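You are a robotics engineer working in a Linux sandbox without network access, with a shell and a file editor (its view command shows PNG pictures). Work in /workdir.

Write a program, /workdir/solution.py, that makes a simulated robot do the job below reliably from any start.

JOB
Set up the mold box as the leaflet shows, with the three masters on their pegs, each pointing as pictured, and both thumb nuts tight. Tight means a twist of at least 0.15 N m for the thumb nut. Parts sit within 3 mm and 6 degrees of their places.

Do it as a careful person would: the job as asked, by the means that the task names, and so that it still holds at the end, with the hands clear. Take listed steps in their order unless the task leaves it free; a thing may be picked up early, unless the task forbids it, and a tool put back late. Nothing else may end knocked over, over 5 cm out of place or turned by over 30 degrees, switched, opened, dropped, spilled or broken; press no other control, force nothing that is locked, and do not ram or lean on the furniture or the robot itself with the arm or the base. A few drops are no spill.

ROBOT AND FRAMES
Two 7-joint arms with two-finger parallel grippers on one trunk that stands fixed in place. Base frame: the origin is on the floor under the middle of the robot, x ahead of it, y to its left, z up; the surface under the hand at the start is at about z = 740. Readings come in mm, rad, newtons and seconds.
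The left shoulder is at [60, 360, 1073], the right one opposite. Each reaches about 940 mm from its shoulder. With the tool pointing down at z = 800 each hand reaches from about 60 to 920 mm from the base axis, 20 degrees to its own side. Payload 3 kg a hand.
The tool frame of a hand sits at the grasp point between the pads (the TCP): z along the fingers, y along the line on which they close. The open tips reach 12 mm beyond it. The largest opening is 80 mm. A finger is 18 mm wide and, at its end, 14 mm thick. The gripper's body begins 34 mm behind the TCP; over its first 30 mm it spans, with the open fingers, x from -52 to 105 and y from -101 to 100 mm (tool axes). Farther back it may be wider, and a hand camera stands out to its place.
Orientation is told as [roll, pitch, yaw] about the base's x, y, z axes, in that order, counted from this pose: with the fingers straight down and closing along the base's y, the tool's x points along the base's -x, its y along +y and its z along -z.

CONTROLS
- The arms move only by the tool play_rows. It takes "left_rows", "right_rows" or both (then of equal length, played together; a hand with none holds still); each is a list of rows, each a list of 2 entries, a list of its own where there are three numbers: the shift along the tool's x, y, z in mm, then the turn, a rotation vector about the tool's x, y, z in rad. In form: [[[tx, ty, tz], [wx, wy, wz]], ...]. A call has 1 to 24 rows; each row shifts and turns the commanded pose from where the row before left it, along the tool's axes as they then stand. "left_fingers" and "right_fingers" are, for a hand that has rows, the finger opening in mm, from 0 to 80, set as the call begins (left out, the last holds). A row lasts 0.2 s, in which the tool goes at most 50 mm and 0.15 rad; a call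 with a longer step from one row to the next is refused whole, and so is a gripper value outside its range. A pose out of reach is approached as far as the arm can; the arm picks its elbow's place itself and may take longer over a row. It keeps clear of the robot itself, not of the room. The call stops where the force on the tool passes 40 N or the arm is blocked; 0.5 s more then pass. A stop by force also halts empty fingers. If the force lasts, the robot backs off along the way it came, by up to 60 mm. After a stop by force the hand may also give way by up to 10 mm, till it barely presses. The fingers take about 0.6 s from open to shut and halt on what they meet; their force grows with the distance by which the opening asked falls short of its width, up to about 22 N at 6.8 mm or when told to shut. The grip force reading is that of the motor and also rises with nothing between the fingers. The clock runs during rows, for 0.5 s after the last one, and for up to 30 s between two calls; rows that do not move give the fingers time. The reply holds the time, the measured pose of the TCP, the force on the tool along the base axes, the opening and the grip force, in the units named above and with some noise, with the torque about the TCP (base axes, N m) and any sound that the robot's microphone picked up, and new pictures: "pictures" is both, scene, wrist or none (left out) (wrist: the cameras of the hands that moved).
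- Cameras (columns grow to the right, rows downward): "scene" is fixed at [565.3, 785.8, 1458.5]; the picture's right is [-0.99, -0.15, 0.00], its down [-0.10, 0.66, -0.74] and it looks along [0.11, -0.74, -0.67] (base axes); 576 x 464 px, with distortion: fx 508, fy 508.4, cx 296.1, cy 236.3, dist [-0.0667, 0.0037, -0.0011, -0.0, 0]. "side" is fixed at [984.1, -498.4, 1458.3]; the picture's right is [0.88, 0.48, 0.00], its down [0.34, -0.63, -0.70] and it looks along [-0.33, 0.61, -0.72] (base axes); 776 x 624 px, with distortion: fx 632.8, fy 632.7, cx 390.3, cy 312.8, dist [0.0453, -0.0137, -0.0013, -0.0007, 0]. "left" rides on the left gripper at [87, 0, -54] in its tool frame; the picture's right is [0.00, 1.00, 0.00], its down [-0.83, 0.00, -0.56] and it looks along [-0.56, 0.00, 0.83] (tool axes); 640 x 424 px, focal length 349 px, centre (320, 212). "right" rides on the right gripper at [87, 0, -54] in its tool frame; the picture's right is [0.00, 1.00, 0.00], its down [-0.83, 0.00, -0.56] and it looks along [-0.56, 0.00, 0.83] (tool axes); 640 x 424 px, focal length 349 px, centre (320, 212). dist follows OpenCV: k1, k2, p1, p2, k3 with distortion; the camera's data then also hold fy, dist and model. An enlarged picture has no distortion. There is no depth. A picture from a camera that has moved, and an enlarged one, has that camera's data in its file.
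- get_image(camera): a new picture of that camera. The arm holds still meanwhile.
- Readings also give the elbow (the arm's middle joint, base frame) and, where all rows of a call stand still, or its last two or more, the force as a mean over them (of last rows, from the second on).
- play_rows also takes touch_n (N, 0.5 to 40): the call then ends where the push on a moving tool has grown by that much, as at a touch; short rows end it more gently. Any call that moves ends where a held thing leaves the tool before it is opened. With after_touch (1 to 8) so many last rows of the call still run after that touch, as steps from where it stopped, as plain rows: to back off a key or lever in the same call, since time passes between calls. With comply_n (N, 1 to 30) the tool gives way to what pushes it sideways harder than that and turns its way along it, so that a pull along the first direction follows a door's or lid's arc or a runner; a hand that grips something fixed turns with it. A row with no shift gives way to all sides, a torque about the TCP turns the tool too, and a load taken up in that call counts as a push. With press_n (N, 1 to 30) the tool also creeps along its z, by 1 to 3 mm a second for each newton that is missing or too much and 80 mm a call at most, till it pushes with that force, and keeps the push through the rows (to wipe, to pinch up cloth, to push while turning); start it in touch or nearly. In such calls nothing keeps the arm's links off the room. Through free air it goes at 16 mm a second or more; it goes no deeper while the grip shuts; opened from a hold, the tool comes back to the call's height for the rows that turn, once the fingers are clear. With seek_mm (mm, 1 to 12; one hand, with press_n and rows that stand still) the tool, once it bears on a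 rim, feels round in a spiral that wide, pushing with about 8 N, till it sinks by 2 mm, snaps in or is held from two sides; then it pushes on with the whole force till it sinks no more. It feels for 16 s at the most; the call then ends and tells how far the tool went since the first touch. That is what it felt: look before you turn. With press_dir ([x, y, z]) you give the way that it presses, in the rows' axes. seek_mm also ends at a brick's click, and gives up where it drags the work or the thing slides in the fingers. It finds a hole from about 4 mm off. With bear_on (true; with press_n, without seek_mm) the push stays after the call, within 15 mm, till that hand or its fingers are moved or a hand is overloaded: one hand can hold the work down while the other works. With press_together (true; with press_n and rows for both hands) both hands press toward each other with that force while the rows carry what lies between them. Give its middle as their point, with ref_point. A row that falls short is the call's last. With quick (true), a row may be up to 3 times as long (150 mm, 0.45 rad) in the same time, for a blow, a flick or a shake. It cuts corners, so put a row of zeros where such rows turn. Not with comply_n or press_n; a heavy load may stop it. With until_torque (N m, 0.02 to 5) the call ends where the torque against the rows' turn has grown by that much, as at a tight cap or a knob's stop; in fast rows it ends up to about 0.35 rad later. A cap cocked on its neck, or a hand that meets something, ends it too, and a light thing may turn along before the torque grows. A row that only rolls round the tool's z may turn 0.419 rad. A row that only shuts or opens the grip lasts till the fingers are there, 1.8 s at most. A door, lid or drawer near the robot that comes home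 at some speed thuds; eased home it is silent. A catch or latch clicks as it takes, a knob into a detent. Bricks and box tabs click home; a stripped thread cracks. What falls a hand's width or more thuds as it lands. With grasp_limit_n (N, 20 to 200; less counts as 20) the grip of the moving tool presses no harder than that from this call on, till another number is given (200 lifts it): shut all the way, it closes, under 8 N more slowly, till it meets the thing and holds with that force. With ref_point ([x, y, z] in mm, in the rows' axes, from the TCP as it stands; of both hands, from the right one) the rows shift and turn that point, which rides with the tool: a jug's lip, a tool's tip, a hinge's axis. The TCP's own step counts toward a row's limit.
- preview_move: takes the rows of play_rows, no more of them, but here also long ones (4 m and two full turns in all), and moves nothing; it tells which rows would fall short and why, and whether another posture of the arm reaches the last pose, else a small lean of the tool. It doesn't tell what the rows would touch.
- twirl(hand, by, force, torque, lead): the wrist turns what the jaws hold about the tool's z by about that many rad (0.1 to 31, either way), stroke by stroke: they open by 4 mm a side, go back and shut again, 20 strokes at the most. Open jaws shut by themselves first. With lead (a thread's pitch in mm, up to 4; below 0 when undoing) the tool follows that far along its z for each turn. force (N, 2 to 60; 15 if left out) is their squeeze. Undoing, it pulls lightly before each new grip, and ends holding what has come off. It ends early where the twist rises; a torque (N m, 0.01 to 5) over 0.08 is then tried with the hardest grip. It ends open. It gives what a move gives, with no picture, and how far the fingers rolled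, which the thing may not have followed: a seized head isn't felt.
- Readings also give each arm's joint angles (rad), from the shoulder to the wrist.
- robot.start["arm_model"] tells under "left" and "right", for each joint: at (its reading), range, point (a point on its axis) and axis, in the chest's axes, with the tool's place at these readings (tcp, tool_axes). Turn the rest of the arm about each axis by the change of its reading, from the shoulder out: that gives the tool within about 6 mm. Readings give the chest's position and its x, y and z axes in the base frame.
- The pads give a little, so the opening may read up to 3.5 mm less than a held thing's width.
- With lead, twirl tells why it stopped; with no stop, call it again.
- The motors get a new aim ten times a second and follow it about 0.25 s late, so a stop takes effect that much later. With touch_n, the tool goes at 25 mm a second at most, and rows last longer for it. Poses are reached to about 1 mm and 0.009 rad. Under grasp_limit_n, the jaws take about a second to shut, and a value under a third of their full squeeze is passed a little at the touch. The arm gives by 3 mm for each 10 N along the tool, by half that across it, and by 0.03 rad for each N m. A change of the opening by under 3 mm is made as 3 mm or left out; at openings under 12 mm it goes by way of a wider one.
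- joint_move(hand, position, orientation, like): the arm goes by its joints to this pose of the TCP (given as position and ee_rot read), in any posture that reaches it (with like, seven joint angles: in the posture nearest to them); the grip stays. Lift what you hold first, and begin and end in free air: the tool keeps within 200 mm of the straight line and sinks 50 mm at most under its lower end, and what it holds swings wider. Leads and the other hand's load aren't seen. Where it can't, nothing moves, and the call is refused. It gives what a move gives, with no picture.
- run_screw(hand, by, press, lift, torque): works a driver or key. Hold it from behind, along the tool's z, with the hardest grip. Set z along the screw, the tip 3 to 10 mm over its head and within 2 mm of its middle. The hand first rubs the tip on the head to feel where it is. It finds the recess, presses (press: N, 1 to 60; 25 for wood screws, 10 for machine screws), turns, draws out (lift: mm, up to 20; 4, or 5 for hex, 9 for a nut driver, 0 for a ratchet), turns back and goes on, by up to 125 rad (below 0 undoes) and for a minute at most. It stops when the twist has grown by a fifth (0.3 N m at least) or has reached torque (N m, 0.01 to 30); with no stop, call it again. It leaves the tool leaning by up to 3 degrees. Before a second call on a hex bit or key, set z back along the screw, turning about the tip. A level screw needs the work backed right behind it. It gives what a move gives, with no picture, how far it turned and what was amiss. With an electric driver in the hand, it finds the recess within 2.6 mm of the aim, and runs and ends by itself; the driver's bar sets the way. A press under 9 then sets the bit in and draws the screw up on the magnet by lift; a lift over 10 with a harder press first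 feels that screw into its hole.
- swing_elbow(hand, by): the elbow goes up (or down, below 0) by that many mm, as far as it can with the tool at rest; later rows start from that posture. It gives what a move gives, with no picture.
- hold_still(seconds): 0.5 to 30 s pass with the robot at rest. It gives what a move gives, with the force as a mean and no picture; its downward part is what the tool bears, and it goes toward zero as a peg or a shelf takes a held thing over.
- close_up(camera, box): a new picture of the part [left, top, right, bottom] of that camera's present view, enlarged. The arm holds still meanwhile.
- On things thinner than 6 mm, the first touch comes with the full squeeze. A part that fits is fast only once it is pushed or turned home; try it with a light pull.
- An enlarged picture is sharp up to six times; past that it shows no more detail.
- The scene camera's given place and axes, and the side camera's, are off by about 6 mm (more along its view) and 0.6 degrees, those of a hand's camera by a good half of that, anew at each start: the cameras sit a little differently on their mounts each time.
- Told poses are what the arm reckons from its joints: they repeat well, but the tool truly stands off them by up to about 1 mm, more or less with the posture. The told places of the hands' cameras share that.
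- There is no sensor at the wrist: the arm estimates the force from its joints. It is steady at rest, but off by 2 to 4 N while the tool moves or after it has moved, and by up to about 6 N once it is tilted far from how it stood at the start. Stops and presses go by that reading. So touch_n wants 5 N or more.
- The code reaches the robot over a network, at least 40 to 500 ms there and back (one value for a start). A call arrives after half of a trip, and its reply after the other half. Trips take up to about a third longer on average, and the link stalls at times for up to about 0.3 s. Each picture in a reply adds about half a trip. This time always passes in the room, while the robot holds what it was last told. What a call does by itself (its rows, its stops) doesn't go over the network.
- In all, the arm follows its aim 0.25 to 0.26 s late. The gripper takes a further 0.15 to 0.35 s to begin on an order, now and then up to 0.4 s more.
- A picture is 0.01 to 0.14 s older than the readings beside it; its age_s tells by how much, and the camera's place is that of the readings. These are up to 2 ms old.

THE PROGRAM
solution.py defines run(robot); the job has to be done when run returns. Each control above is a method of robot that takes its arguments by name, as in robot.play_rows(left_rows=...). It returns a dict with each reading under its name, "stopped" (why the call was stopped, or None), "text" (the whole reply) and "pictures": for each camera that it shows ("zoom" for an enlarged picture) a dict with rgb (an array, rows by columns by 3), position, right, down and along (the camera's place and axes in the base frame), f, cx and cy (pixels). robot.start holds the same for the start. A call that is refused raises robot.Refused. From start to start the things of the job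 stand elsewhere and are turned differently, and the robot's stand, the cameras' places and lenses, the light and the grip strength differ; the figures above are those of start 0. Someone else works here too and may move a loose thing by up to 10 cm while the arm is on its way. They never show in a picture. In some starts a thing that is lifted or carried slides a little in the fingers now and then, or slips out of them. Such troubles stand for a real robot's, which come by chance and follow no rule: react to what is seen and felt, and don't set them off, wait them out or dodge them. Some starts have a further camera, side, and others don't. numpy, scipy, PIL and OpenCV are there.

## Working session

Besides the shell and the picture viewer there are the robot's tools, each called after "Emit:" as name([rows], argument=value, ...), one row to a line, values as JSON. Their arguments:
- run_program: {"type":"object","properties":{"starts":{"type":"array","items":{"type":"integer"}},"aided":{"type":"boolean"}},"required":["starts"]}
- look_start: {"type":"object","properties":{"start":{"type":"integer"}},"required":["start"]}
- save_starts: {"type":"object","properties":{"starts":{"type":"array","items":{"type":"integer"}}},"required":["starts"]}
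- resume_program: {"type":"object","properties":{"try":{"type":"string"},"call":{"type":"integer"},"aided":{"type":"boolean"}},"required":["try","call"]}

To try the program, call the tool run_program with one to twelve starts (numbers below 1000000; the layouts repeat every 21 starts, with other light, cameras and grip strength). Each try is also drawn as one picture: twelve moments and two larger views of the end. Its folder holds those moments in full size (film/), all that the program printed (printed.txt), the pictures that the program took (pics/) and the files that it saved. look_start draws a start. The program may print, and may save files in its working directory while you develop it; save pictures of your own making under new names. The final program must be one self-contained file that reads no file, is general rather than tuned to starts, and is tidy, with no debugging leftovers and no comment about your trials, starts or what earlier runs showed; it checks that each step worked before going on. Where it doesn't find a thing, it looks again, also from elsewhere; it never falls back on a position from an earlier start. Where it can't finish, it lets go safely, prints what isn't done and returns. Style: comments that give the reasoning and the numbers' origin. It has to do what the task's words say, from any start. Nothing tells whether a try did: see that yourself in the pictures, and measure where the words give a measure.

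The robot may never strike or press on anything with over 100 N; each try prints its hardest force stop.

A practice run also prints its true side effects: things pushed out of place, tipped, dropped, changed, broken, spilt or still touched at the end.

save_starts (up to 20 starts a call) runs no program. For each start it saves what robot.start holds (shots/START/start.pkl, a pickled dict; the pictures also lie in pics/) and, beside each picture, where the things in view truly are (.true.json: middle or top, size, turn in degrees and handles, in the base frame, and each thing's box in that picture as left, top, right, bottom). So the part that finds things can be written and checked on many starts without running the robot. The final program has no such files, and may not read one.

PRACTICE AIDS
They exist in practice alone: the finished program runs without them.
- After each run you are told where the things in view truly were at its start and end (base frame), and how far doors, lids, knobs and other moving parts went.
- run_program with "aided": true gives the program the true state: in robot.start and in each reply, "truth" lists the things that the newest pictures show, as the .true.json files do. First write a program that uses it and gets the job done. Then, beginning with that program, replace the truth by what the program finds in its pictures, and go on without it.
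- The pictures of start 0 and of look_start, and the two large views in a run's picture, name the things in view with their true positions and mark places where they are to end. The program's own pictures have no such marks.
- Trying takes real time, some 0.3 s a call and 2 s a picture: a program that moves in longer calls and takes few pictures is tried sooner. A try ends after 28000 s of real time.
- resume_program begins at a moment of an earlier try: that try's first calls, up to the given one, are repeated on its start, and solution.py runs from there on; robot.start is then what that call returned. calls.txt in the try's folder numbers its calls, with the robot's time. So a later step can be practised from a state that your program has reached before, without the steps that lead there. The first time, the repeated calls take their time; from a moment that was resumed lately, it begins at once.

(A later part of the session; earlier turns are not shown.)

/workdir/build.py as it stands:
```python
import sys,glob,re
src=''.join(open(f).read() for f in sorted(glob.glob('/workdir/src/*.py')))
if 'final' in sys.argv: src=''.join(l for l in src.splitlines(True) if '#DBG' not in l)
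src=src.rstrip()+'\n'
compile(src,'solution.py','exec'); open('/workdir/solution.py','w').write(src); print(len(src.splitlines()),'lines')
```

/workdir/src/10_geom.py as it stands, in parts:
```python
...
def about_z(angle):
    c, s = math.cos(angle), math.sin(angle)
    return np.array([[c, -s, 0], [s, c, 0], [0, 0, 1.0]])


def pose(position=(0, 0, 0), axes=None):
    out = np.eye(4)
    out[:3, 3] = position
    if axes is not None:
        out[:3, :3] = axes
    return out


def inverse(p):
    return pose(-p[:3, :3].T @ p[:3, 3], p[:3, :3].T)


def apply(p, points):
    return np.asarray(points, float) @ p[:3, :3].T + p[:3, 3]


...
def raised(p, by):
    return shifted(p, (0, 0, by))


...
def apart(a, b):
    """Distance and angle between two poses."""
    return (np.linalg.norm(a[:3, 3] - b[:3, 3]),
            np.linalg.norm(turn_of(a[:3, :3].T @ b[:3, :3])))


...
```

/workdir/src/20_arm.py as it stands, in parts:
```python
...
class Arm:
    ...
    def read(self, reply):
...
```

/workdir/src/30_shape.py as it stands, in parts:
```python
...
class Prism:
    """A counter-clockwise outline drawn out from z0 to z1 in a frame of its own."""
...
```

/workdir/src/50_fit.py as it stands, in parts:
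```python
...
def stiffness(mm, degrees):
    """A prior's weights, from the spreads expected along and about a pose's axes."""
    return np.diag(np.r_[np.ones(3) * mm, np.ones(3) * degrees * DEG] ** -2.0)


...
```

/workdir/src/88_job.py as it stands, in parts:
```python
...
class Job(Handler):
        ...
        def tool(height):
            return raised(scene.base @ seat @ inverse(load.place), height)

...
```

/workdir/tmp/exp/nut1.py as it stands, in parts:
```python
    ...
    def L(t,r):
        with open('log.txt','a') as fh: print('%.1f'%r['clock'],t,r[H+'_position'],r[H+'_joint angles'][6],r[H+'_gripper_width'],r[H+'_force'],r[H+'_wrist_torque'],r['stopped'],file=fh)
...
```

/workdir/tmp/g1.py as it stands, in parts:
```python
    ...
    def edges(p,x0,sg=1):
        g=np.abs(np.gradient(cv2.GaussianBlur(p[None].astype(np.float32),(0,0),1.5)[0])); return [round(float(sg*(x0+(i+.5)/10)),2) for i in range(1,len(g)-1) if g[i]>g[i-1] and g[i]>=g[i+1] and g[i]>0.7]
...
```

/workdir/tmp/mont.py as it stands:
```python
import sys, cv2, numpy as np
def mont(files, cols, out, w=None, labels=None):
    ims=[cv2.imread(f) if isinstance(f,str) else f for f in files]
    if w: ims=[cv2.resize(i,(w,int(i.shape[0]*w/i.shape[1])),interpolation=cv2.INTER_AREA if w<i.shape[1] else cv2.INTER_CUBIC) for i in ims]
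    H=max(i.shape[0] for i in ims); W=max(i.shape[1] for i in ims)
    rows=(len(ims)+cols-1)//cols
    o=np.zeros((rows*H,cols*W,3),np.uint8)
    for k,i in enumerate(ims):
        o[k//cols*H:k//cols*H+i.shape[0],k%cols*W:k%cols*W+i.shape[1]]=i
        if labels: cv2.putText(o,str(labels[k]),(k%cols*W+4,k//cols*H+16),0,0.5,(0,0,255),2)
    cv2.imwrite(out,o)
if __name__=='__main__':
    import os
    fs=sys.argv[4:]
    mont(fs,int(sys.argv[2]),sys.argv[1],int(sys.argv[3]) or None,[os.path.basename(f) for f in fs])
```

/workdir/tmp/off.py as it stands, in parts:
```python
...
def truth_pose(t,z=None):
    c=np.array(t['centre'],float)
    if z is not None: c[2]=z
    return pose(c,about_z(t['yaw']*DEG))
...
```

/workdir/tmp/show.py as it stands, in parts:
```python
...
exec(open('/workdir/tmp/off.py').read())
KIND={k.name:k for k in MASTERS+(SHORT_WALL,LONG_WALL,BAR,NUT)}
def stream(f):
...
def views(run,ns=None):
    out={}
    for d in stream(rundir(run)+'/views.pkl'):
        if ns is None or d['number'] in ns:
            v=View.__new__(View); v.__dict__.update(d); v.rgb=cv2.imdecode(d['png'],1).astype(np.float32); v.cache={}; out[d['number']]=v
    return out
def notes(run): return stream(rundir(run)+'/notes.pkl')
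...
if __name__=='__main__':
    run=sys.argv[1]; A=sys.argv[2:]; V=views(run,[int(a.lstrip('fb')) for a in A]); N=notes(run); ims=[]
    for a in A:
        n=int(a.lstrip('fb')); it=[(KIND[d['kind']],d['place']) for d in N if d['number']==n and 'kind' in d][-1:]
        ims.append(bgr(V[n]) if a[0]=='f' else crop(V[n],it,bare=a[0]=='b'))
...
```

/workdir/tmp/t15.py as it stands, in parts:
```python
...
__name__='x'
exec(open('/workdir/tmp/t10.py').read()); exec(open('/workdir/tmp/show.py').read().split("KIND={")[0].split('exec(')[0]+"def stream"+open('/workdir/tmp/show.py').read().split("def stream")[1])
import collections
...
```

```bash
cd /workdir && python build.py; cat >> tmp/show.py <<'E'
E
python - <<'E'
import re
s=open('/workdir/tmp/show.py').read()
s=s.replace("KIND={k.name:k for k in MASTERS+(SHORT_WALL,LONG_WALL,BAR,NUT)}","KIND={k.name:k for k in MASTERS+(SHORT_WALL,LONG_WALL,BAR,NUT)}; KIND['base']=BASE")
s=s.replace("n=int(a.lstrip('fb')); it=[(KIND[d['kind']],d['place']) for d in N if d['number']==n and 'kind' in d][-1:]","n=int(a.lstrip('fbB')); it=[(KIND[d.get('kind','base')],d['place']) for d in N if d['number']==n and ('kind' in d)!=(a[0]=='B')][-1:]")
s=s.replace("V=views(run,[int(a.lstrip('fb'))","V=views(run,[int(a.lstrip('fbB'))")
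open('/workdir/tmp/show.py','w').write(s)
E
python tmp/show.py 008_start5 37 b37 43 b43 B98 B99 B100 B101; cat tmp/off.py | head -30
echo; grep -B14 -A10 "long wall doesn't" runs/008_start18/log.txt | cut -c1-200 | grep -v stopped | head -42
```

```text
2161 lines
import pickle, glob, sys
sys.path.insert(0,'/workdir/tmp')
from mont import mont
for _f in sorted(glob.glob('/workdir/src/[0-8]*.py')): exec(compile(open(_f).read(),_f,'exec'))
def load(run):
    out=[]
    with open(glob.glob(f'/workdir/runs/{run}/views.pkl')[0],'rb') as fh:
        while True:
            try: d=pickle.load(fh)
            except EOFError: break
            v=View.__new__(View); v.__dict__.update(d); v.rgb=cv2.imdecode(d['png'],1).astype(np.float32); v.size=np.array(v.rgb.shape[1::-1]); v.cache={}
            out.append(v)
    return out
def bgr(v): return np.ascontiguousarray(v.rgb[...,::-1].astype(np.uint8))
np.set_printoptions(precision=3,suppress=True,linewidth=170)
def truth_pose(t,z=None):
    c=np.array(t['centre'],float)
    if z is not None: c[2]=z
    return pose(c,about_z(t['yaw']*DEG))
def draw(v,items,scale=1,others=()):
    im=cv2.resize(bgr(v),None,fx=scale,fy=scale,interpolation=cv2.INTER_CUBIC)
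    for shape,place in items:
        p,_,_,k=shape.seen_edges(place,v,list(others)+fingers_in(v))
        for q,kk in zip(v.project(p)[0],k):
            cv2.circle(im,tuple(np.round(((q+0.5)*scale-0.5)*16).astype(int).tolist()),12,{1:(0,255,0),0:(255,255,0),-1:(255,0,255)}[kk],-1,cv2.LINE_AA,4)
    return im
def rectify(v,place,x0,x1,y0,y1,s,z=0):
    X,Y=np.meshgrid(x0+(np.arange(int((x1-x0)*s))+.5)/s,y1-(np.arange(int((y1-y0)*s))+.5)/s)
    px=v.project(apply(place,np.stack([X,Y,0*X+z],-1)))[0].astype(np.float32)
    return cv2.remap(bgr(v),px[...,0],px[...,1],cv2.INTER_CUBIC)

[280] STEP long wall (0.0 36.0 -8.0 | 0.0 0.0 0.0)
[280]  grasp long wall left cost 0.0 grip (20.0 0.0 46.0 | 0.0 0.0 180.0) open 25
[285]   locate long wall [55, 56] 0.97 0.89/274 (785.9 239.5 745.8 | -0.3 -0.7 90.1) true-est [0.3, 0.6, -0.8] dyaw 180 tilt 0
[290]   at grasp (0.3 0.2 -0.2 | 0.0 0.4 -0.1)
[292]   load 57 1.00 0.29/68 (0.5 -0.4 0.1 | -0.3 0.2 0.1) w 4.2 true-est [0.7, -0.2, -0.5] dyaw 180 tilt 1
[299]   load 58 1.00 0.29/71 (0.1 -0.0 -0.2 | -0.1 -0.1 -0.0) w 4.2 true-est [0.3, -0.5, -0.5] dyaw -180 tilt 1
[299]   base 58 0.99/188 (0.2 -0.4 0.0 | 0.5 -0.1 -0.1) true-est [0.7, 0.0, -0.1] dyaw 0 tilt 0
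[300]   load 59 1.00 0.29/71 (-0.0 0.0 -0.0 | 0.0 0.0 0.0) w 4.2 true-est [0.7, -0.2, -0.9] dyaw -180 tilt 0
[300]   base 59 1.00/199 (-0.2 -0.0 -0.1 | -0.0 0.0 0.0) true-est [0.6, 0.2, -0.1] dyaw 0 tilt 0
[301]   hover (0.2 -0.6 -0.5 | 0.4 -0.1 0.2)
[302]   down (-0.1 0.3 36.1 | 0.4 -0.1 0.2) [ 0.1 -1.2 -2. ]
[307]   sought (0.6 0.3 18.2 | -1.2 5.0 -0.2) [-2.9  0.7  0.4]
[309] TROUBLE the long wall doesn't go in
[309]   load 60 1.00 0.29/70 (-0.3 -0.2 0.3 | -0.4 0.4 -0.0) w 4.2 true-est [0.4, -0.3, -1.0] dyaw -180 tilt 1
[309]   base 60 1.00/206 (0.0 -0.1 -0.0 | -0.0 0.0 0.0) true-est [0.6, 0.2, -0.1] dyaw 0 tilt 0
[310]   load 61 1.00 0.29/70 (-0.0 -0.2 0.0 | -0.2 0.0 0.0) w 4.2 true-est [0.4, -0.0, -0.9] dyaw 180 tilt 0
[310]   base 61 1.00/202 (0.0 -0.1 0.1 | 0.0 -0.0 -0.0) true-est [0.5, 0.1, -0.1] dyaw 0 tilt 0
[311]   hover (0.4 0.1 -0.3 | -0.0 -0.1 -0.1)
[313]   down (-0.3 0.1 33.7 | -0.1 0.1 -0.5) [-0.9  0.7  0. ]
[316]   sought (1.3 2.0 19.9 | -0.2 4.2 -2.7) [0.5 0.1 2.5]
[319] TROUBLE the long wall doesn't go in
[348]  grasp long wall left cost 0.0 grip (20.0 0.0 46.0 | 0.0 0.0 180.0) open 25
[355]   locate long wall [65, 66] 0.98 0.93/362 (518.8 433.7 740.3 | -0.2 0.0 -170.8) true-est [0.2, 0.3, -0.3] dyaw 180 tilt 0
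[360]   at grasp (-0.6 -0.2 0.7 | -0.1 -0.3 -0.3)
[362]   load 67 1.00 0.29/75 (-0.5 -0.3 0.0 | -0.3 0.0 0.1) w 4.5 true-est [-0.5, 0.4, -0.5] dyaw 180 tilt 1
[372]   load 68 1.00 0.29/76 (0.1 -0.0 -0.1 | 0.1 -0.1 0.1) w 4.5 true-est [0.0, -0.5, -0.5] dyaw -180 tilt 1
[372]   base 68 1.00/206 (0.1 0.2 -0.0 | 0.0 0.0 -0.0) true-est [0.7, 0.1, -0.1] dyaw 0 tilt 0
[373]   load 69 1.00 0.29/76 (-0.0 0.1 -0.1 | 0.1 0.0 -0.0) w 4.5 true-est [0.3, 0.3, 0.3] dyaw -180 tilt 0
[373]   base 69 0.99/201 (0.1 -0.0 0.2 | -0.0 0.1 0.0) true-est [0.7, -0.1, -0.3] dyaw 0 tilt 0
[374]   hover (-0.8 0.3 0.3 | -0.0 0.3 0.1)
```

View /workdir/tmp/m1.png

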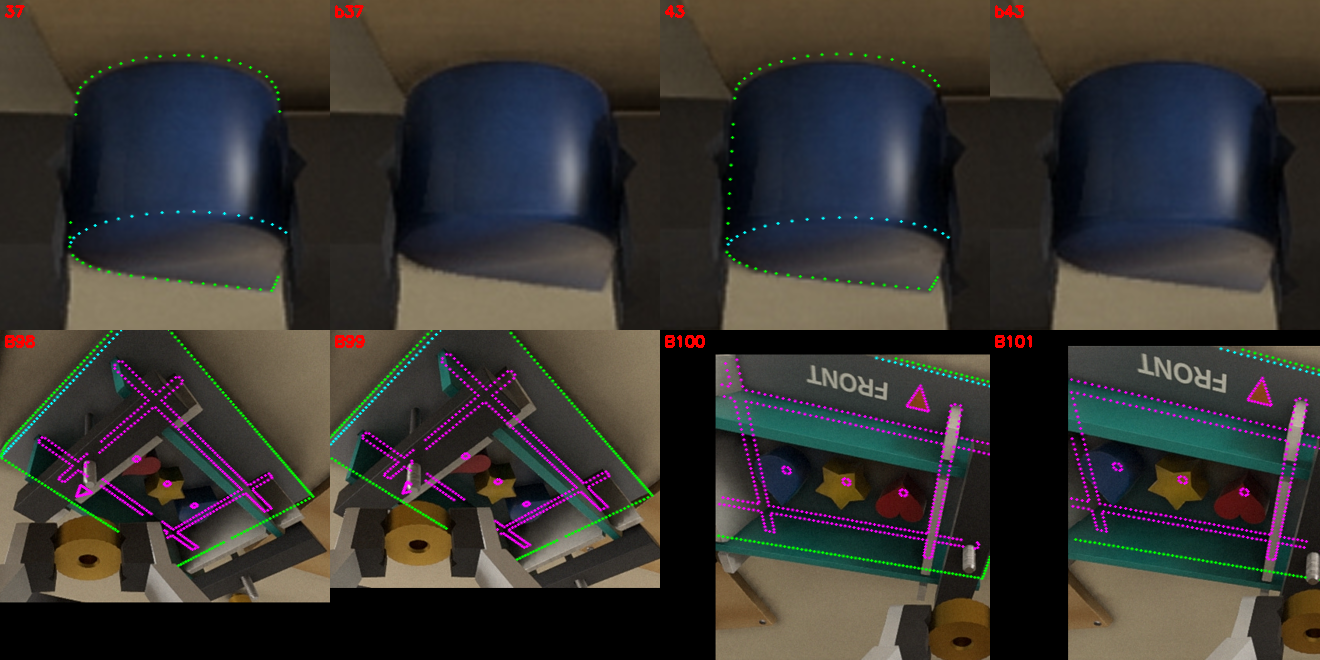

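```bash
cd /workdir && for r in 2 5 12 13 18; do echo == $r; grep -E "STEP|  down|sought" runs/008_start$r/log.txt | awk '/STEP/{printf "\n%s %s:", $3,$4; next}{ $1=""; printf "%s", $0}' | cut -c1-210 | grep -v "thumb" ; done
```

```text
== 2

star (0.0: down (-1.2 -0.2 4.7 | 0.1 -0.1 0.1) [ 0.6 0.1 -0.8] sought (1.8 4.3 0.1 | 0.1 0.9 -0.6) [ -7.5 -12.4 9.5]
heart (-34.0: down (0.0 0.4 0.2 | 0.2 0.0 -0.3) [-0.5 -1. 0. ]
drop (34.0: down (-0.5 0.0 -0.0 | -0.0 0.1 -0.0) [-1.1 -0.8 0.5]
short wall: down (-0.4 -0.7 0.7 | 0.1 0.1 -0.0) [ 0.2 -0.1 0.4]
short wall: down (-0.7 0.1 -1.0 | -0.1 0.1 -0.1) [-1.4 -0.1 2.6]
long wall: down (0.1 0.1 7.6 | 0.1 0.1 -0.3) [-1.5 -1.4 -1. ] sought (-0.4 0.0 -1.4 | 0.5 -1.2 -0.3) [-0.4 -0.6 0.9]
long wall: down (-0.5 -0.2 -0.1 | 0.1 -0.2 -0.1) [ 0.2 -0.7 0.1]
clamp bar: down (-0.7 -0.2 0.4 | -0.2 -0.1 -0.2) [-0.8 -1.4 6.3]
clamp bar: down (-0.5 0.1 0.7 | -0.1 0.1 0.1) [-0.3 -0.6 -0.5]
== 5

star (0.0: down (0.0 -0.1 5.5 | 0.0 -0.2 0.1) [-0.9 -0.8 -0.5] sought (2.2 -0.4 -0.4 | -0.5 0.0 0.0) [-0.5 -0.8 2.1]
heart (-34.0: down (-0.3 -0.6 5.2 | -0.2 0.2 -0.0) [ 1. -0.3 -1.1] sought (-1.7 0.7 -0.9 | -0.1 0.1 -0.0) [1.9 0.9 1. ]
drop (34.0: down (0.1 0.4 5.1 | 0.0 -0.2 0.3) [ 1.7 -0.2 -0.3] sought (-2.2 0.7 -1.1 | 0.1 -0.3 -0.3) [-0.4 1.1 0.1]
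short wall: down (0.2 -0.0 0.2 | -0.1 0.4 -0.1) [ 1. 0. -1.6]
short wall: down (-0.3 0.6 -0.3 | 0.1 -0.2 -0.0) [-0.5 0.2 3.8]
long wall: down (-0.4 -0.1 5.2 | 0.1 -0.5 0.2) [-2.3 -1.9 0.8] sought (-0.1 0.1 -2.6 | -0.3 -0.8 0.1) [0.5 0.1 0. ]
long wall: down (-1.3 0.5 6.0 | 0.3 -0.3 -0.1) [-0.3 -3. -2. ] sought (-1.2 0.0 1.2 | -0.0 0.8 -0.1) [-0.2 2.6 2.1]
clamp bar: down (-0.5 -0.3 0.8 | -0.1 -0.0 -0.1) [ 0.3 -0.7 4.7]
clamp bar: down (0.5 -0.2 22.9 | 0.3 0.2 0.0) [-2. 0.7 -1.5] sought (1.2 1.4 1.0 | 0.1 0.2 0.1) [-2.1 -0.4 0.3]
== 12

star (0.0: down (0.3 -0.4 3.9 | -0.2 0.1 -0.3) [ 1.9 0. -1.2] sought (-0.9 -5.2 -0.2 | -0.4 0.1 -0.0) [-2.9 8.6 7.9]
heart (-34.0: down (-0.2 0.0 5.6 | 0.0 -0.2 0.1) [ 2.3 -0.1 -0.6] sought (0.2 3.2 -0.1 | 0.1 0.2 -0.3) [ 2. -1.5 -0.6]
drop (34.0: down (1.3 0.2 -0.7 | -0.0 0.1 -0.0) [1.4 0.2 0.7]
short wall: down (0.9 -0.5 7.8 | -0.1 -0.0 -0.1) [ 1.2 -0.4 0.6] sought (-1.5 0.3 -0.2 | 1.1 0.3 -0.3) [2.4 0.7 0.7]
short wall: down (-0.2 0.1 -0.7 | -0.2 0.0 -0.1) [2.2 1.2 2.7]
long wall: down (-0.0 -0.2 5.3 | 0.1 -0.1 0.3) [-0.5 -0.9 -0.2] sought (-0.8 1.0 -3.9 | 0.2 -1.1 -0.1) [ 1.5 -0.9 0.3]
long wall: down (-0.5 0.7 -0.1 | -0.0 0.2 -0.1) [ 0.9 -0.7 0.4]
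clamp bar: down (-0.7 -0.3 0.9 | -0.3 0.0 0.1) [ 1.5 0.1 -0.1]
clamp bar: down (0.7 -0.1 0.1 | 0.2 -0.1 -0.1) [ 1.7 -0.5 -0.1]
== 13

star (0.0: down (0.2 -0.1 -0.1 | -0.1 -0.1 0.1) [-1.9 -0.6 1.8]
heart (-34.0: down (1.3 0.4 0.4 | 0.1 -0.2 -0.2) [-1.4 1.6 0.8]
drop (34.0: down (0.0 -0.2 -0.4 | 0.0 -0.1 -0.1) [-0.2 0.6 0.6]
short wall: down (0.0 0.2 0.2 | 0.4 0.0 0.2) [-3.8 0.5 6. ]
short wall: down (0.1 0.1 0.3 | 0.1 0.2 0.2) [-0.9 -1.8 2. ]
long wall: down (-0.1 0.1 -1.5 | 0.0 -0.0 -0.1) [-1.4 0. 2.8]
long wall: down (-0.0 0.1 6.2 | -0.1 -0.1 -0.3) [-1.5 -1.4 0.7] sought (-2.8 -0.9 -0.7 | 0.0 -0.0 0.2) [-2.5 -2. -0.5]
clamp bar: down (-0.2 0.4 22.7 | -0.3 -0.1 -0.1) [-1.4 0.1 0.1] sought (-1.1 -0.6 0.2 | -0.2 -0.4 -0.5) [-2.3 -1.3 0.5]
clamp bar: down (-0.7 -0.3 23.8 | -0.2 0.2 -0.2) [ 0.7 0.7 -1.8] sought (2.1 1.4 0.8 | -0.2 -1.0 -0.0) [-0.2 1.5 0.4]
== 18

star (0.0: down (-0.2 0.0 -0.1 | 0.2 0.3 0.1) [ 0.2 -2.6 4.4]
heart (-34.0: down (-0.9 -0.2 -0.6 | -0.2 0.1 -0.1) [-0.1 -0.4 3.8]
drop (34.0: down (0.1 -0.1 4.8 | 0.3 0.2 -0.2) [ 2. -2. 2.2] sought (-1.8 2.4 0.1 | -0.4 -0.7 -0.6) [ 3.6 -2.5 2.2]
short wall: down (-0.4 0.9 8.6 | -0.0 0.1 -0.2) [-2.1 -1. 0.9] sought (-2.1 -0.4 4.2 | 0.1 3.2 -0.4) [-0.4 -1.6 1.3]
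short wall: down (0.0 0.2 0.3 | 0.1 0.1 -0.1) [-1.5 -0.8 0.1]
long wall: down (-0.1 -1.1 15.7 | -0.0 -0.1 -0.0) [ 0. -0.3 -0.8] sought (-0.0 -0.4 3.4 | -0.7 1.6 0.2) [-0.1 -0.5 3. ]
long wall: down (-0.1 0.3 36.1 | 0.4 -0.1 0.2) [ 0.1 -1.2 -2. ] sought (0.6 0.3 18.2 | -1.2 5.0 -0.2) [-2.9 0.7 0.4] down (-0.3 0.1 33.7 | -0.1 0.1 -0.5) [-0.9 0.7 0. ] sought (1.3 2.0 19.9 | -0.2 4.2 -2.7) [0.
clamp bar: down (-0.8 0.5 23.4 | 0.2 0.1 -0.2) [ 1.8 -0.7 2. ] sought (-0.8 -3.5 1.0 | 0.2 -0.2 0.2) [-0.9 4.9 10.1]
clamp bar: down (-0.5 0.6 1.2 | 0.2 -0.2 -0.1) [-0.5 0.4 0.9]
```

```bash
cd /workdir && for r in 2 12; do echo == $r; grep -E "  base [0-9]" runs/008_start$r/log.txt | awk '{x=substr($5,2)+0; y=$6+0; if (x*x+y*y>4) print}' | cut -c1-160; done; grep -B6 -A6 -m1 "stops so far" runs/008_start12/log.txt | cut -c1-250;  grep -B9 -A3 "doesn't go in" runs/008_start13/log.txt | cut -c1-200
```

```text
== 2
[163]   base 24 1.00/478 (2.0 4.7 0.2 | -0.0 -0.0 -0.3) true-est [0.4, -0.8, -0.8] dyaw 0 tilt 0
== 12
[119]   base 20 1.00/505 (-2.3 -4.4 0.2 | 0.0 -0.0 -0.0) true-est [-1.0, -0.3, -1.3] dyaw -0 tilt 0
[171]   load 26 0.87 0.71/50 (-1.1 0.0 0.2 | 0.0 0.1 -0.2) w 24.6 true-est [-0.7, 1.2, -0.4] dyaw -180 tilt 0
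[177]   load 27 0.91 0.79/40 (-0.0 0.1 0.0 | 0.1 0.1 0.1) w 24.6 true-est [-0.4, 0.7, -0.3] dyaw 180 tilt 0
[177]   base 27 0.99/445 (0.3 0.0 -0.1 | -0.1 -0.0 0.0) true-est [-1.0, -0.0, -1.2] dyaw -0 tilt 0
[178]   load 28 0.92 0.64/29 (0.0 0.0 0.0 | 0.2 -0.1 0.2) w 24.6 true-est [-1.0, 0.1, 0.1] dyaw 180 tilt 1
[178]   base 28 0.99/443 (0.1 0.2 -0.2 | 0.0 0.0 0.0) true-est [-1.2, 0.1, -1.0] dyaw -0 tilt 0
[179]   hover (-0.2 -0.1 -0.4 | 0.0 -0.2 0.1)
[180]    < left stops so far: 1, the hardest at 40 N | stopped in row 2 (left hand): the force on the tool passed its limit at 40 N (the readings are from after the stop); the commanded pose is now the measured one
[180]   down (-0.2 0.0 5.6 | 0.0 -0.2 0.1) [ 2.3 -0.1 -0.6]
[186]    < left the left tool went since the first touch: [-2.5, 0.5, -4.4] | stops so far: 1, the hardest at 40 N | stopped in row 3 (left hand): it sank and bears again, or is held from two sides; the commanded pose is now the measured one
[186]   sought (0.2 3.2 -0.1 | 0.1 0.2 -0.3) [ 2.  -1.5 -0.6]
[190]   base 29 0.99/567 (-0.2 -1.5 -0.2 | 0.0 -0.0 0.4) true-est [-0.6, 0.0, -0.8] dyaw 0 tilt 0
[190]   confirm heart 29 0.94 0.66/64 (0.1 1.0 0.3 | 0.8 1.0 -1.0) true-est [-1.1, 1.1, -0.4] dyaw 179 tilt 0
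[190] STEP drop (34.0 0.0 0.0 | 0.0 0.0 0.0)
[583]   at grasp (0.7 -0.4 0.4 | -0.1 -0.1 0.0)
[585]   load 90 1.00 0.82/39 (0.0 0.3 0.3 | -0.3 0.2 1.7) w 22.7 true-est [-0.7, -0.3, -0.1] dyaw -68 tilt 0
[593]   load 91 1.00 0.87/40 (0.0 0.1 0.0 | 0.1 -0.1 -0.1) w 22.7 true-est [-0.6, 0.4, -0.0] dyaw -68 tilt 0
[593]   base 91 0.90/261 (-0.8 -0.3 0.0 | -0.0 -0.1 0.1) true-est [-0.6, 0.4, -0.5] dyaw -0 tilt 0
[594]   load 92 0.99 0.84/40 (-0.0 0.1 0.1 | 0.0 0.0 -0.0) w 22.7 true-est [-0.3, 0.4, -0.1] dyaw -68 tilt 0
[594]   base 92 0.96/203 (0.2 1.4 -0.1 | -0.1 -0.1 0.0) true-est [-0.3, 1.8, -0.4] dyaw -0 tilt 0
[596]   hover (0.1 0.5 -0.6 | 0.2 -0.0 0.4)
[597]    < left stopped in row 2 (left hand): the force on the tool changed by as much as was asked; the commanded pose now lies on the row's line, as far along as the tool got
[597]   down (-0.1 1.1 13.3 | 0.2 -0.1 0.4) [-0.8 -0.7 -2.3]
[598] TROUBLE the thumb nut doesn't go in
[598]   load 93 1.00 0.87/39 (0.1 0.0 0.2 | -0.2 -0.3 -0.1) w 22.7 true-est [-1.0, 0.4, -0.2] dyaw -68 tilt 0
[598]   base 93 0.96/271 (-0.4 -0.9 -0.1 | 0.1 0.0 -0.2) true-est [-0.8, 0.9, -0.3] dyaw -0 tilt 0
[600]   load 94 0.99 0.84/39 (-0.0 0.1 0.0 | 0.2 -0.0 -0.1) w 22.7 true-est [-0.9, 0.2, 0.2] dyaw -68 tilt 0
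```

```bash
cd /workdir && grep -A22 "STEP star" runs/008_start1/log.txt | cut -c1-210; python - <<'E'
import sys; sys.argv=['x']
exec(open('/workdir/tmp/show.py').read().split("if __name__")[0])
V=views('008_start1'); print(len(V)); print([t for t in V[len(V)-1].truth if 'star' in t['name'] or 'base' in t['name']])
E
python tmp/show.py 008_start1 f20 f21 f22 f23
```

```text
[58] STEP star (0.0 0.0 0.0 | 0.0 0.0 0.0)
[58]  grasp star left cost 1.4 grip (-4.6 1.6 18.5 | -30.0 9.8 141.3) open 46
[69]   locate star [14, 15] 0.83 0.83/180 (813.0 20.1 740.1 | -0.0 -0.0 51.2) true-est [0.1, -0.9, -0.1] dyaw 72 tilt 0
[74]   at grasp (-0.5 0.1 -0.1 | 0.0 0.1 0.2)
[76]   load 16 0.82 0.61/68 (-1.4 0.6 0.1 | -0.1 1.3 0.5) w 26.0 true-est [-0.3, -0.6, 0.2] dyaw 71 tilt 0
[86]   socket 17 0.89 (0.5 -0.7 0.5 | 2.0 -0.8 -1.4) [0.5  0.79 0.49 0.32 0.33]
[91]  aside star cost 0.7 (560.0 -10.0 740.0 | 0.0 0.0 0.0)
[100]    < left stopped in row 2 (left hand): the force on the tool changed by as much as was asked; the commanded pose now lies on the row's line, as far along as the tool got
[104]  grasp star left cost 0.0 grip (0.0 1.4 19.5 | 0.0 0.0 180.0) open 46
[114]   locate star [18, 19] 0.82 0.76/189 (560.3 -10.7 739.8 | -0.0 0.0 -0.2) true-est [-0.3, 0.3, 0.2] dyaw 0 tilt 0
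[119]   at grasp (-0.4 0.6 0.2 | -0.2 -0.1 0.1)
[121]   load 20 0.87 0.67/61 (-1.2 -0.1 0.1 | -0.1 0.4 0.0) w 25.8 true-est [-0.1, 0.7, 0.1] dyaw 0 tilt 0
[131]   socket 21 0.90 (-1.1 -1.1 -7.3 | -0.4 -1.0 -0.1) [0.94 0.44 0.3  0.3  0.41]
[138]    < left heard: thud | stopped in row 12 (left hand): the held thing left the tool; the commanded pose is now the measured one
[138] TROUBLE the star slipped out of the fingers
[146] TROUBLE the star can't be gripped where it lies
[160] TROUBLE the star can't be gripped where it lies
[172] TROUBLE the star can't be gripped where it lies
[183] TROUBLE the star can't be gripped where it lies
[196] TROUBLE the star can't be gripped where it lies
[208] TROUBLE the star can't be gripped where it lies
[208] GAVE UP the star can't be gripped where it lies
[208] SCORE BAD 11 [('heart master', [-17.3, 229.3, 0.0], 2.0, 0), ('star master', [98.8, 89.1, -4.0], 33.0, 90), ('drop master', [319.2, 187.3, 0.0], 157.0, 0), ('short wall', [76.7, 195.8, -3.0], 38.0, 0), ('
40
[{'name': 'mold base', 'centre': [608.0, 104.0, 779.0], 'size': [204.0, 136.0, 79.0], 'yaw': 142.0, 'tilt': 0, 'foot_top_z': [740.0, 819.0]}, {'name': 'star master', 'centre': [631.0, -27.0, 752.0], 'size': [28.0, 27.0, 16.0], 'yaw': -113.0, 'tilt': 90, 'foot_top_z': [735.0, 770.0]}]
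```

View /workdir/tmp/m1.png

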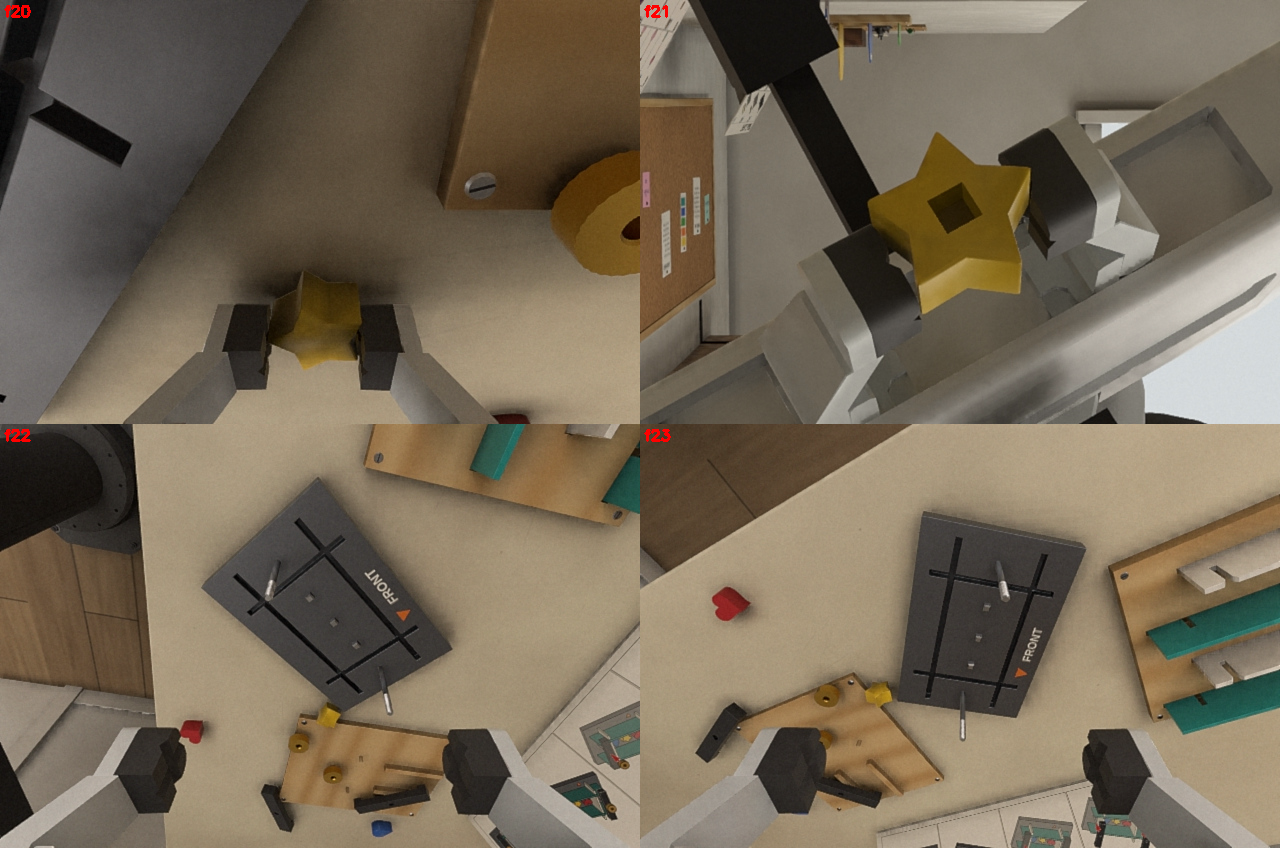

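```bash
cd /workdir && cat > tmp/t20.py <<'E'
import sys; sys.argv=['x']
exec(open('/workdir/tmp/show.py').read().split("if __name__")[0])
rng=np.random.default_rng(0)
def base_with(edged,walls):
    s=copy.copy(BASE)
    extra=[p.edges(1.5) for p in BASE.prisms[1:3]] if edged else []
    pr=[Prism(p.outline,p.z0,p.z1,t@seat@p.frame) for kind,seat in PAIRS[:2] for t in (np.eye(4),HALF_TURN) for p in kind.prisms] if walls else []
    s.edges=np.concatenate([BASE.edges]+extra+[p.edges(walls) for p in pr]); s.prisms=BASE.prisms+pr
    return s
var={'plain':(BASE,(5,2,1,.6)),'stud':(base_with(1,0),(5,2,1,.6)),'walls':(base_with(0,6),(5,2,1,.6)),'both':(base_with(1,6),(5,2,1,.6))}
res={k:[] for k in var}
for run in ('008_start2','008_start5','008_start12','008_start13','008_start18'):
    N=[d for d in notes(run) if d['tag']=='base']; V=views(run,[d['number'] for d in N]); L={d['number']:d for d in notes(run) if d['tag']=='load'}
    for d in N:
        v=V[d['number']]; T=v.truth
        B=[t for t in T if 'base' in t['name']]
        if not B or sum('long' in t['name'] and t['centre'][2]==772 for t in T)<2 or d['number'] in L and L[d['number']]['kind']=='long wall': continue
        tb=truth_pose(B[0],BASE_TOP)
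        if apart(tb,d['place'])[1]>1: continue
        others=[(k,tb@t@s) for k,s in PAIRS[:2] for t in (np.eye(4),HALF_TURN)]+[(m,tb@pose((x,0,0))) for m,x in ((HEART,-34),(STAR,0),(DROP,34))]
        others+=[(BAR,raised(truth_pose(t),-2.5)) for t in T if 'clamp' in t['name'] and t['centre'][2]==799]+[(NUT,raised(truth_pose(t),-7)) for t in T if 'thumb' in t['name'] and 811<t['centre'][2]<815]
        if d['number'] in L: others.append((KIND[L[d['number']]['kind']],L[d['number']]['place']))
        near=min((-75,75),key=lambda u:np.linalg.norm(apply(tb,(u,0,63))-v.tool[:3,3]))
        for off in (0.5,3):
            st=tb@pose((*rng.normal(0,off,2),0),about_z(rng.normal(0,off*.3)*DEG))
            for k,(sh,re) in var.items():
                o=[(a,st@inverse(tb)@b) if np.linalg.norm(b[:3,3]-v.tool[:3,3])>30 else (a,b) for a,b in others]
                r=fit(sh,st,[v],stiffness((4,4,1),(.2,.2,2)),re,o)
                e=apply(r.place,(near,0,63))-apply(tb,(near,0,63)); res[k].append((off,np.hypot(*e[:2]),r.support,d['number']))
for k,r in res.items():
    r=np.array(r)
    for off in (0.5,3):
        e=r[r[:,0]==off]; print(k,off,len(e),'median %.2f p90 %.2f max %.2f  >1.8: %d'%(np.median(e[:,1]),np.percentile(e[:,1],90),e[:,1].max(),(e[:,1]>1.8).sum()),'support good min %.2f med %.2f'%(e[e[:,1]<1.8,2].min(),np.median(e[:,2])),'bad',e[e[:,1]>1.8][:,1:3].round(2).tolist()[:8])
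E
export OMP_NUM_THREADS=1 OPENBLAS_NUM_THREADS=1; time python tmp/t20.py
```

```text
plain 0.5 75 median 0.87 p90 1.60 max 2.44  >1.8: 2 support good min 0.00 med 0.97 bad [[2.44, 0.85], [2.32, 0.85]]
plain 3 75 median 1.06 p90 4.30 max 10.05  >1.8: 12 support good min 0.00 med 0.95 bad [[7.47, 0.67], [2.36, 0.92], [6.72, 0.78], [6.83, 0.0], [7.51, 0.0], [6.7, 0.0], [4.37, 0.0], [4.21, 0.84]]
stud 0.5 75 median 0.81 p90 1.36 max 1.73  >1.8: 0 support good min 0.00 med 0.96 bad []
stud 3 75 median 1.04 p90 5.46 max 11.30  >1.8: 13 support good min 0.00 med 0.94 bad [[7.14, 0.66], [6.19, 0.79], [6.83, 0.0], [7.51, 0.0], [6.7, 0.0], [4.37, 0.0], [4.21, 0.84], [7.07, 0.41]]
walls 0.5 75 median 0.83 p90 1.35 max 1.63  >1.8: 0 support good min 0.00 med 0.97 bad []
walls 3 75 median 1.00 p90 4.70 max 9.76  >1.8: 14 support good min 0.00 med 0.97 bad [[4.67, 0.74], [4.8, 0.78], [6.83, 0.0], [7.51, 0.0], [6.7, 0.0], [4.37, 0.0], [5.71, 0.79], [2.63, 0.52]]
both 0.5 75 median 0.80 p90 1.35 max 1.66  >1.8: 0 support good min 0.00 med 0.97 bad []
both 3 75 median 0.98 p90 4.87 max 9.56  >1.8: 14 support good min 0.00 med 0.96 bad [[4.99, 0.72], [6.27, 0.76], [6.83, 0.0], [7.51, 0.0], [6.7, 0.0], [4.37, 0.0], [5.71, 0.79], [2.63, 0.52]]
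real	0m17.363s
user	0m16.939s
sys	0m0.380s
```

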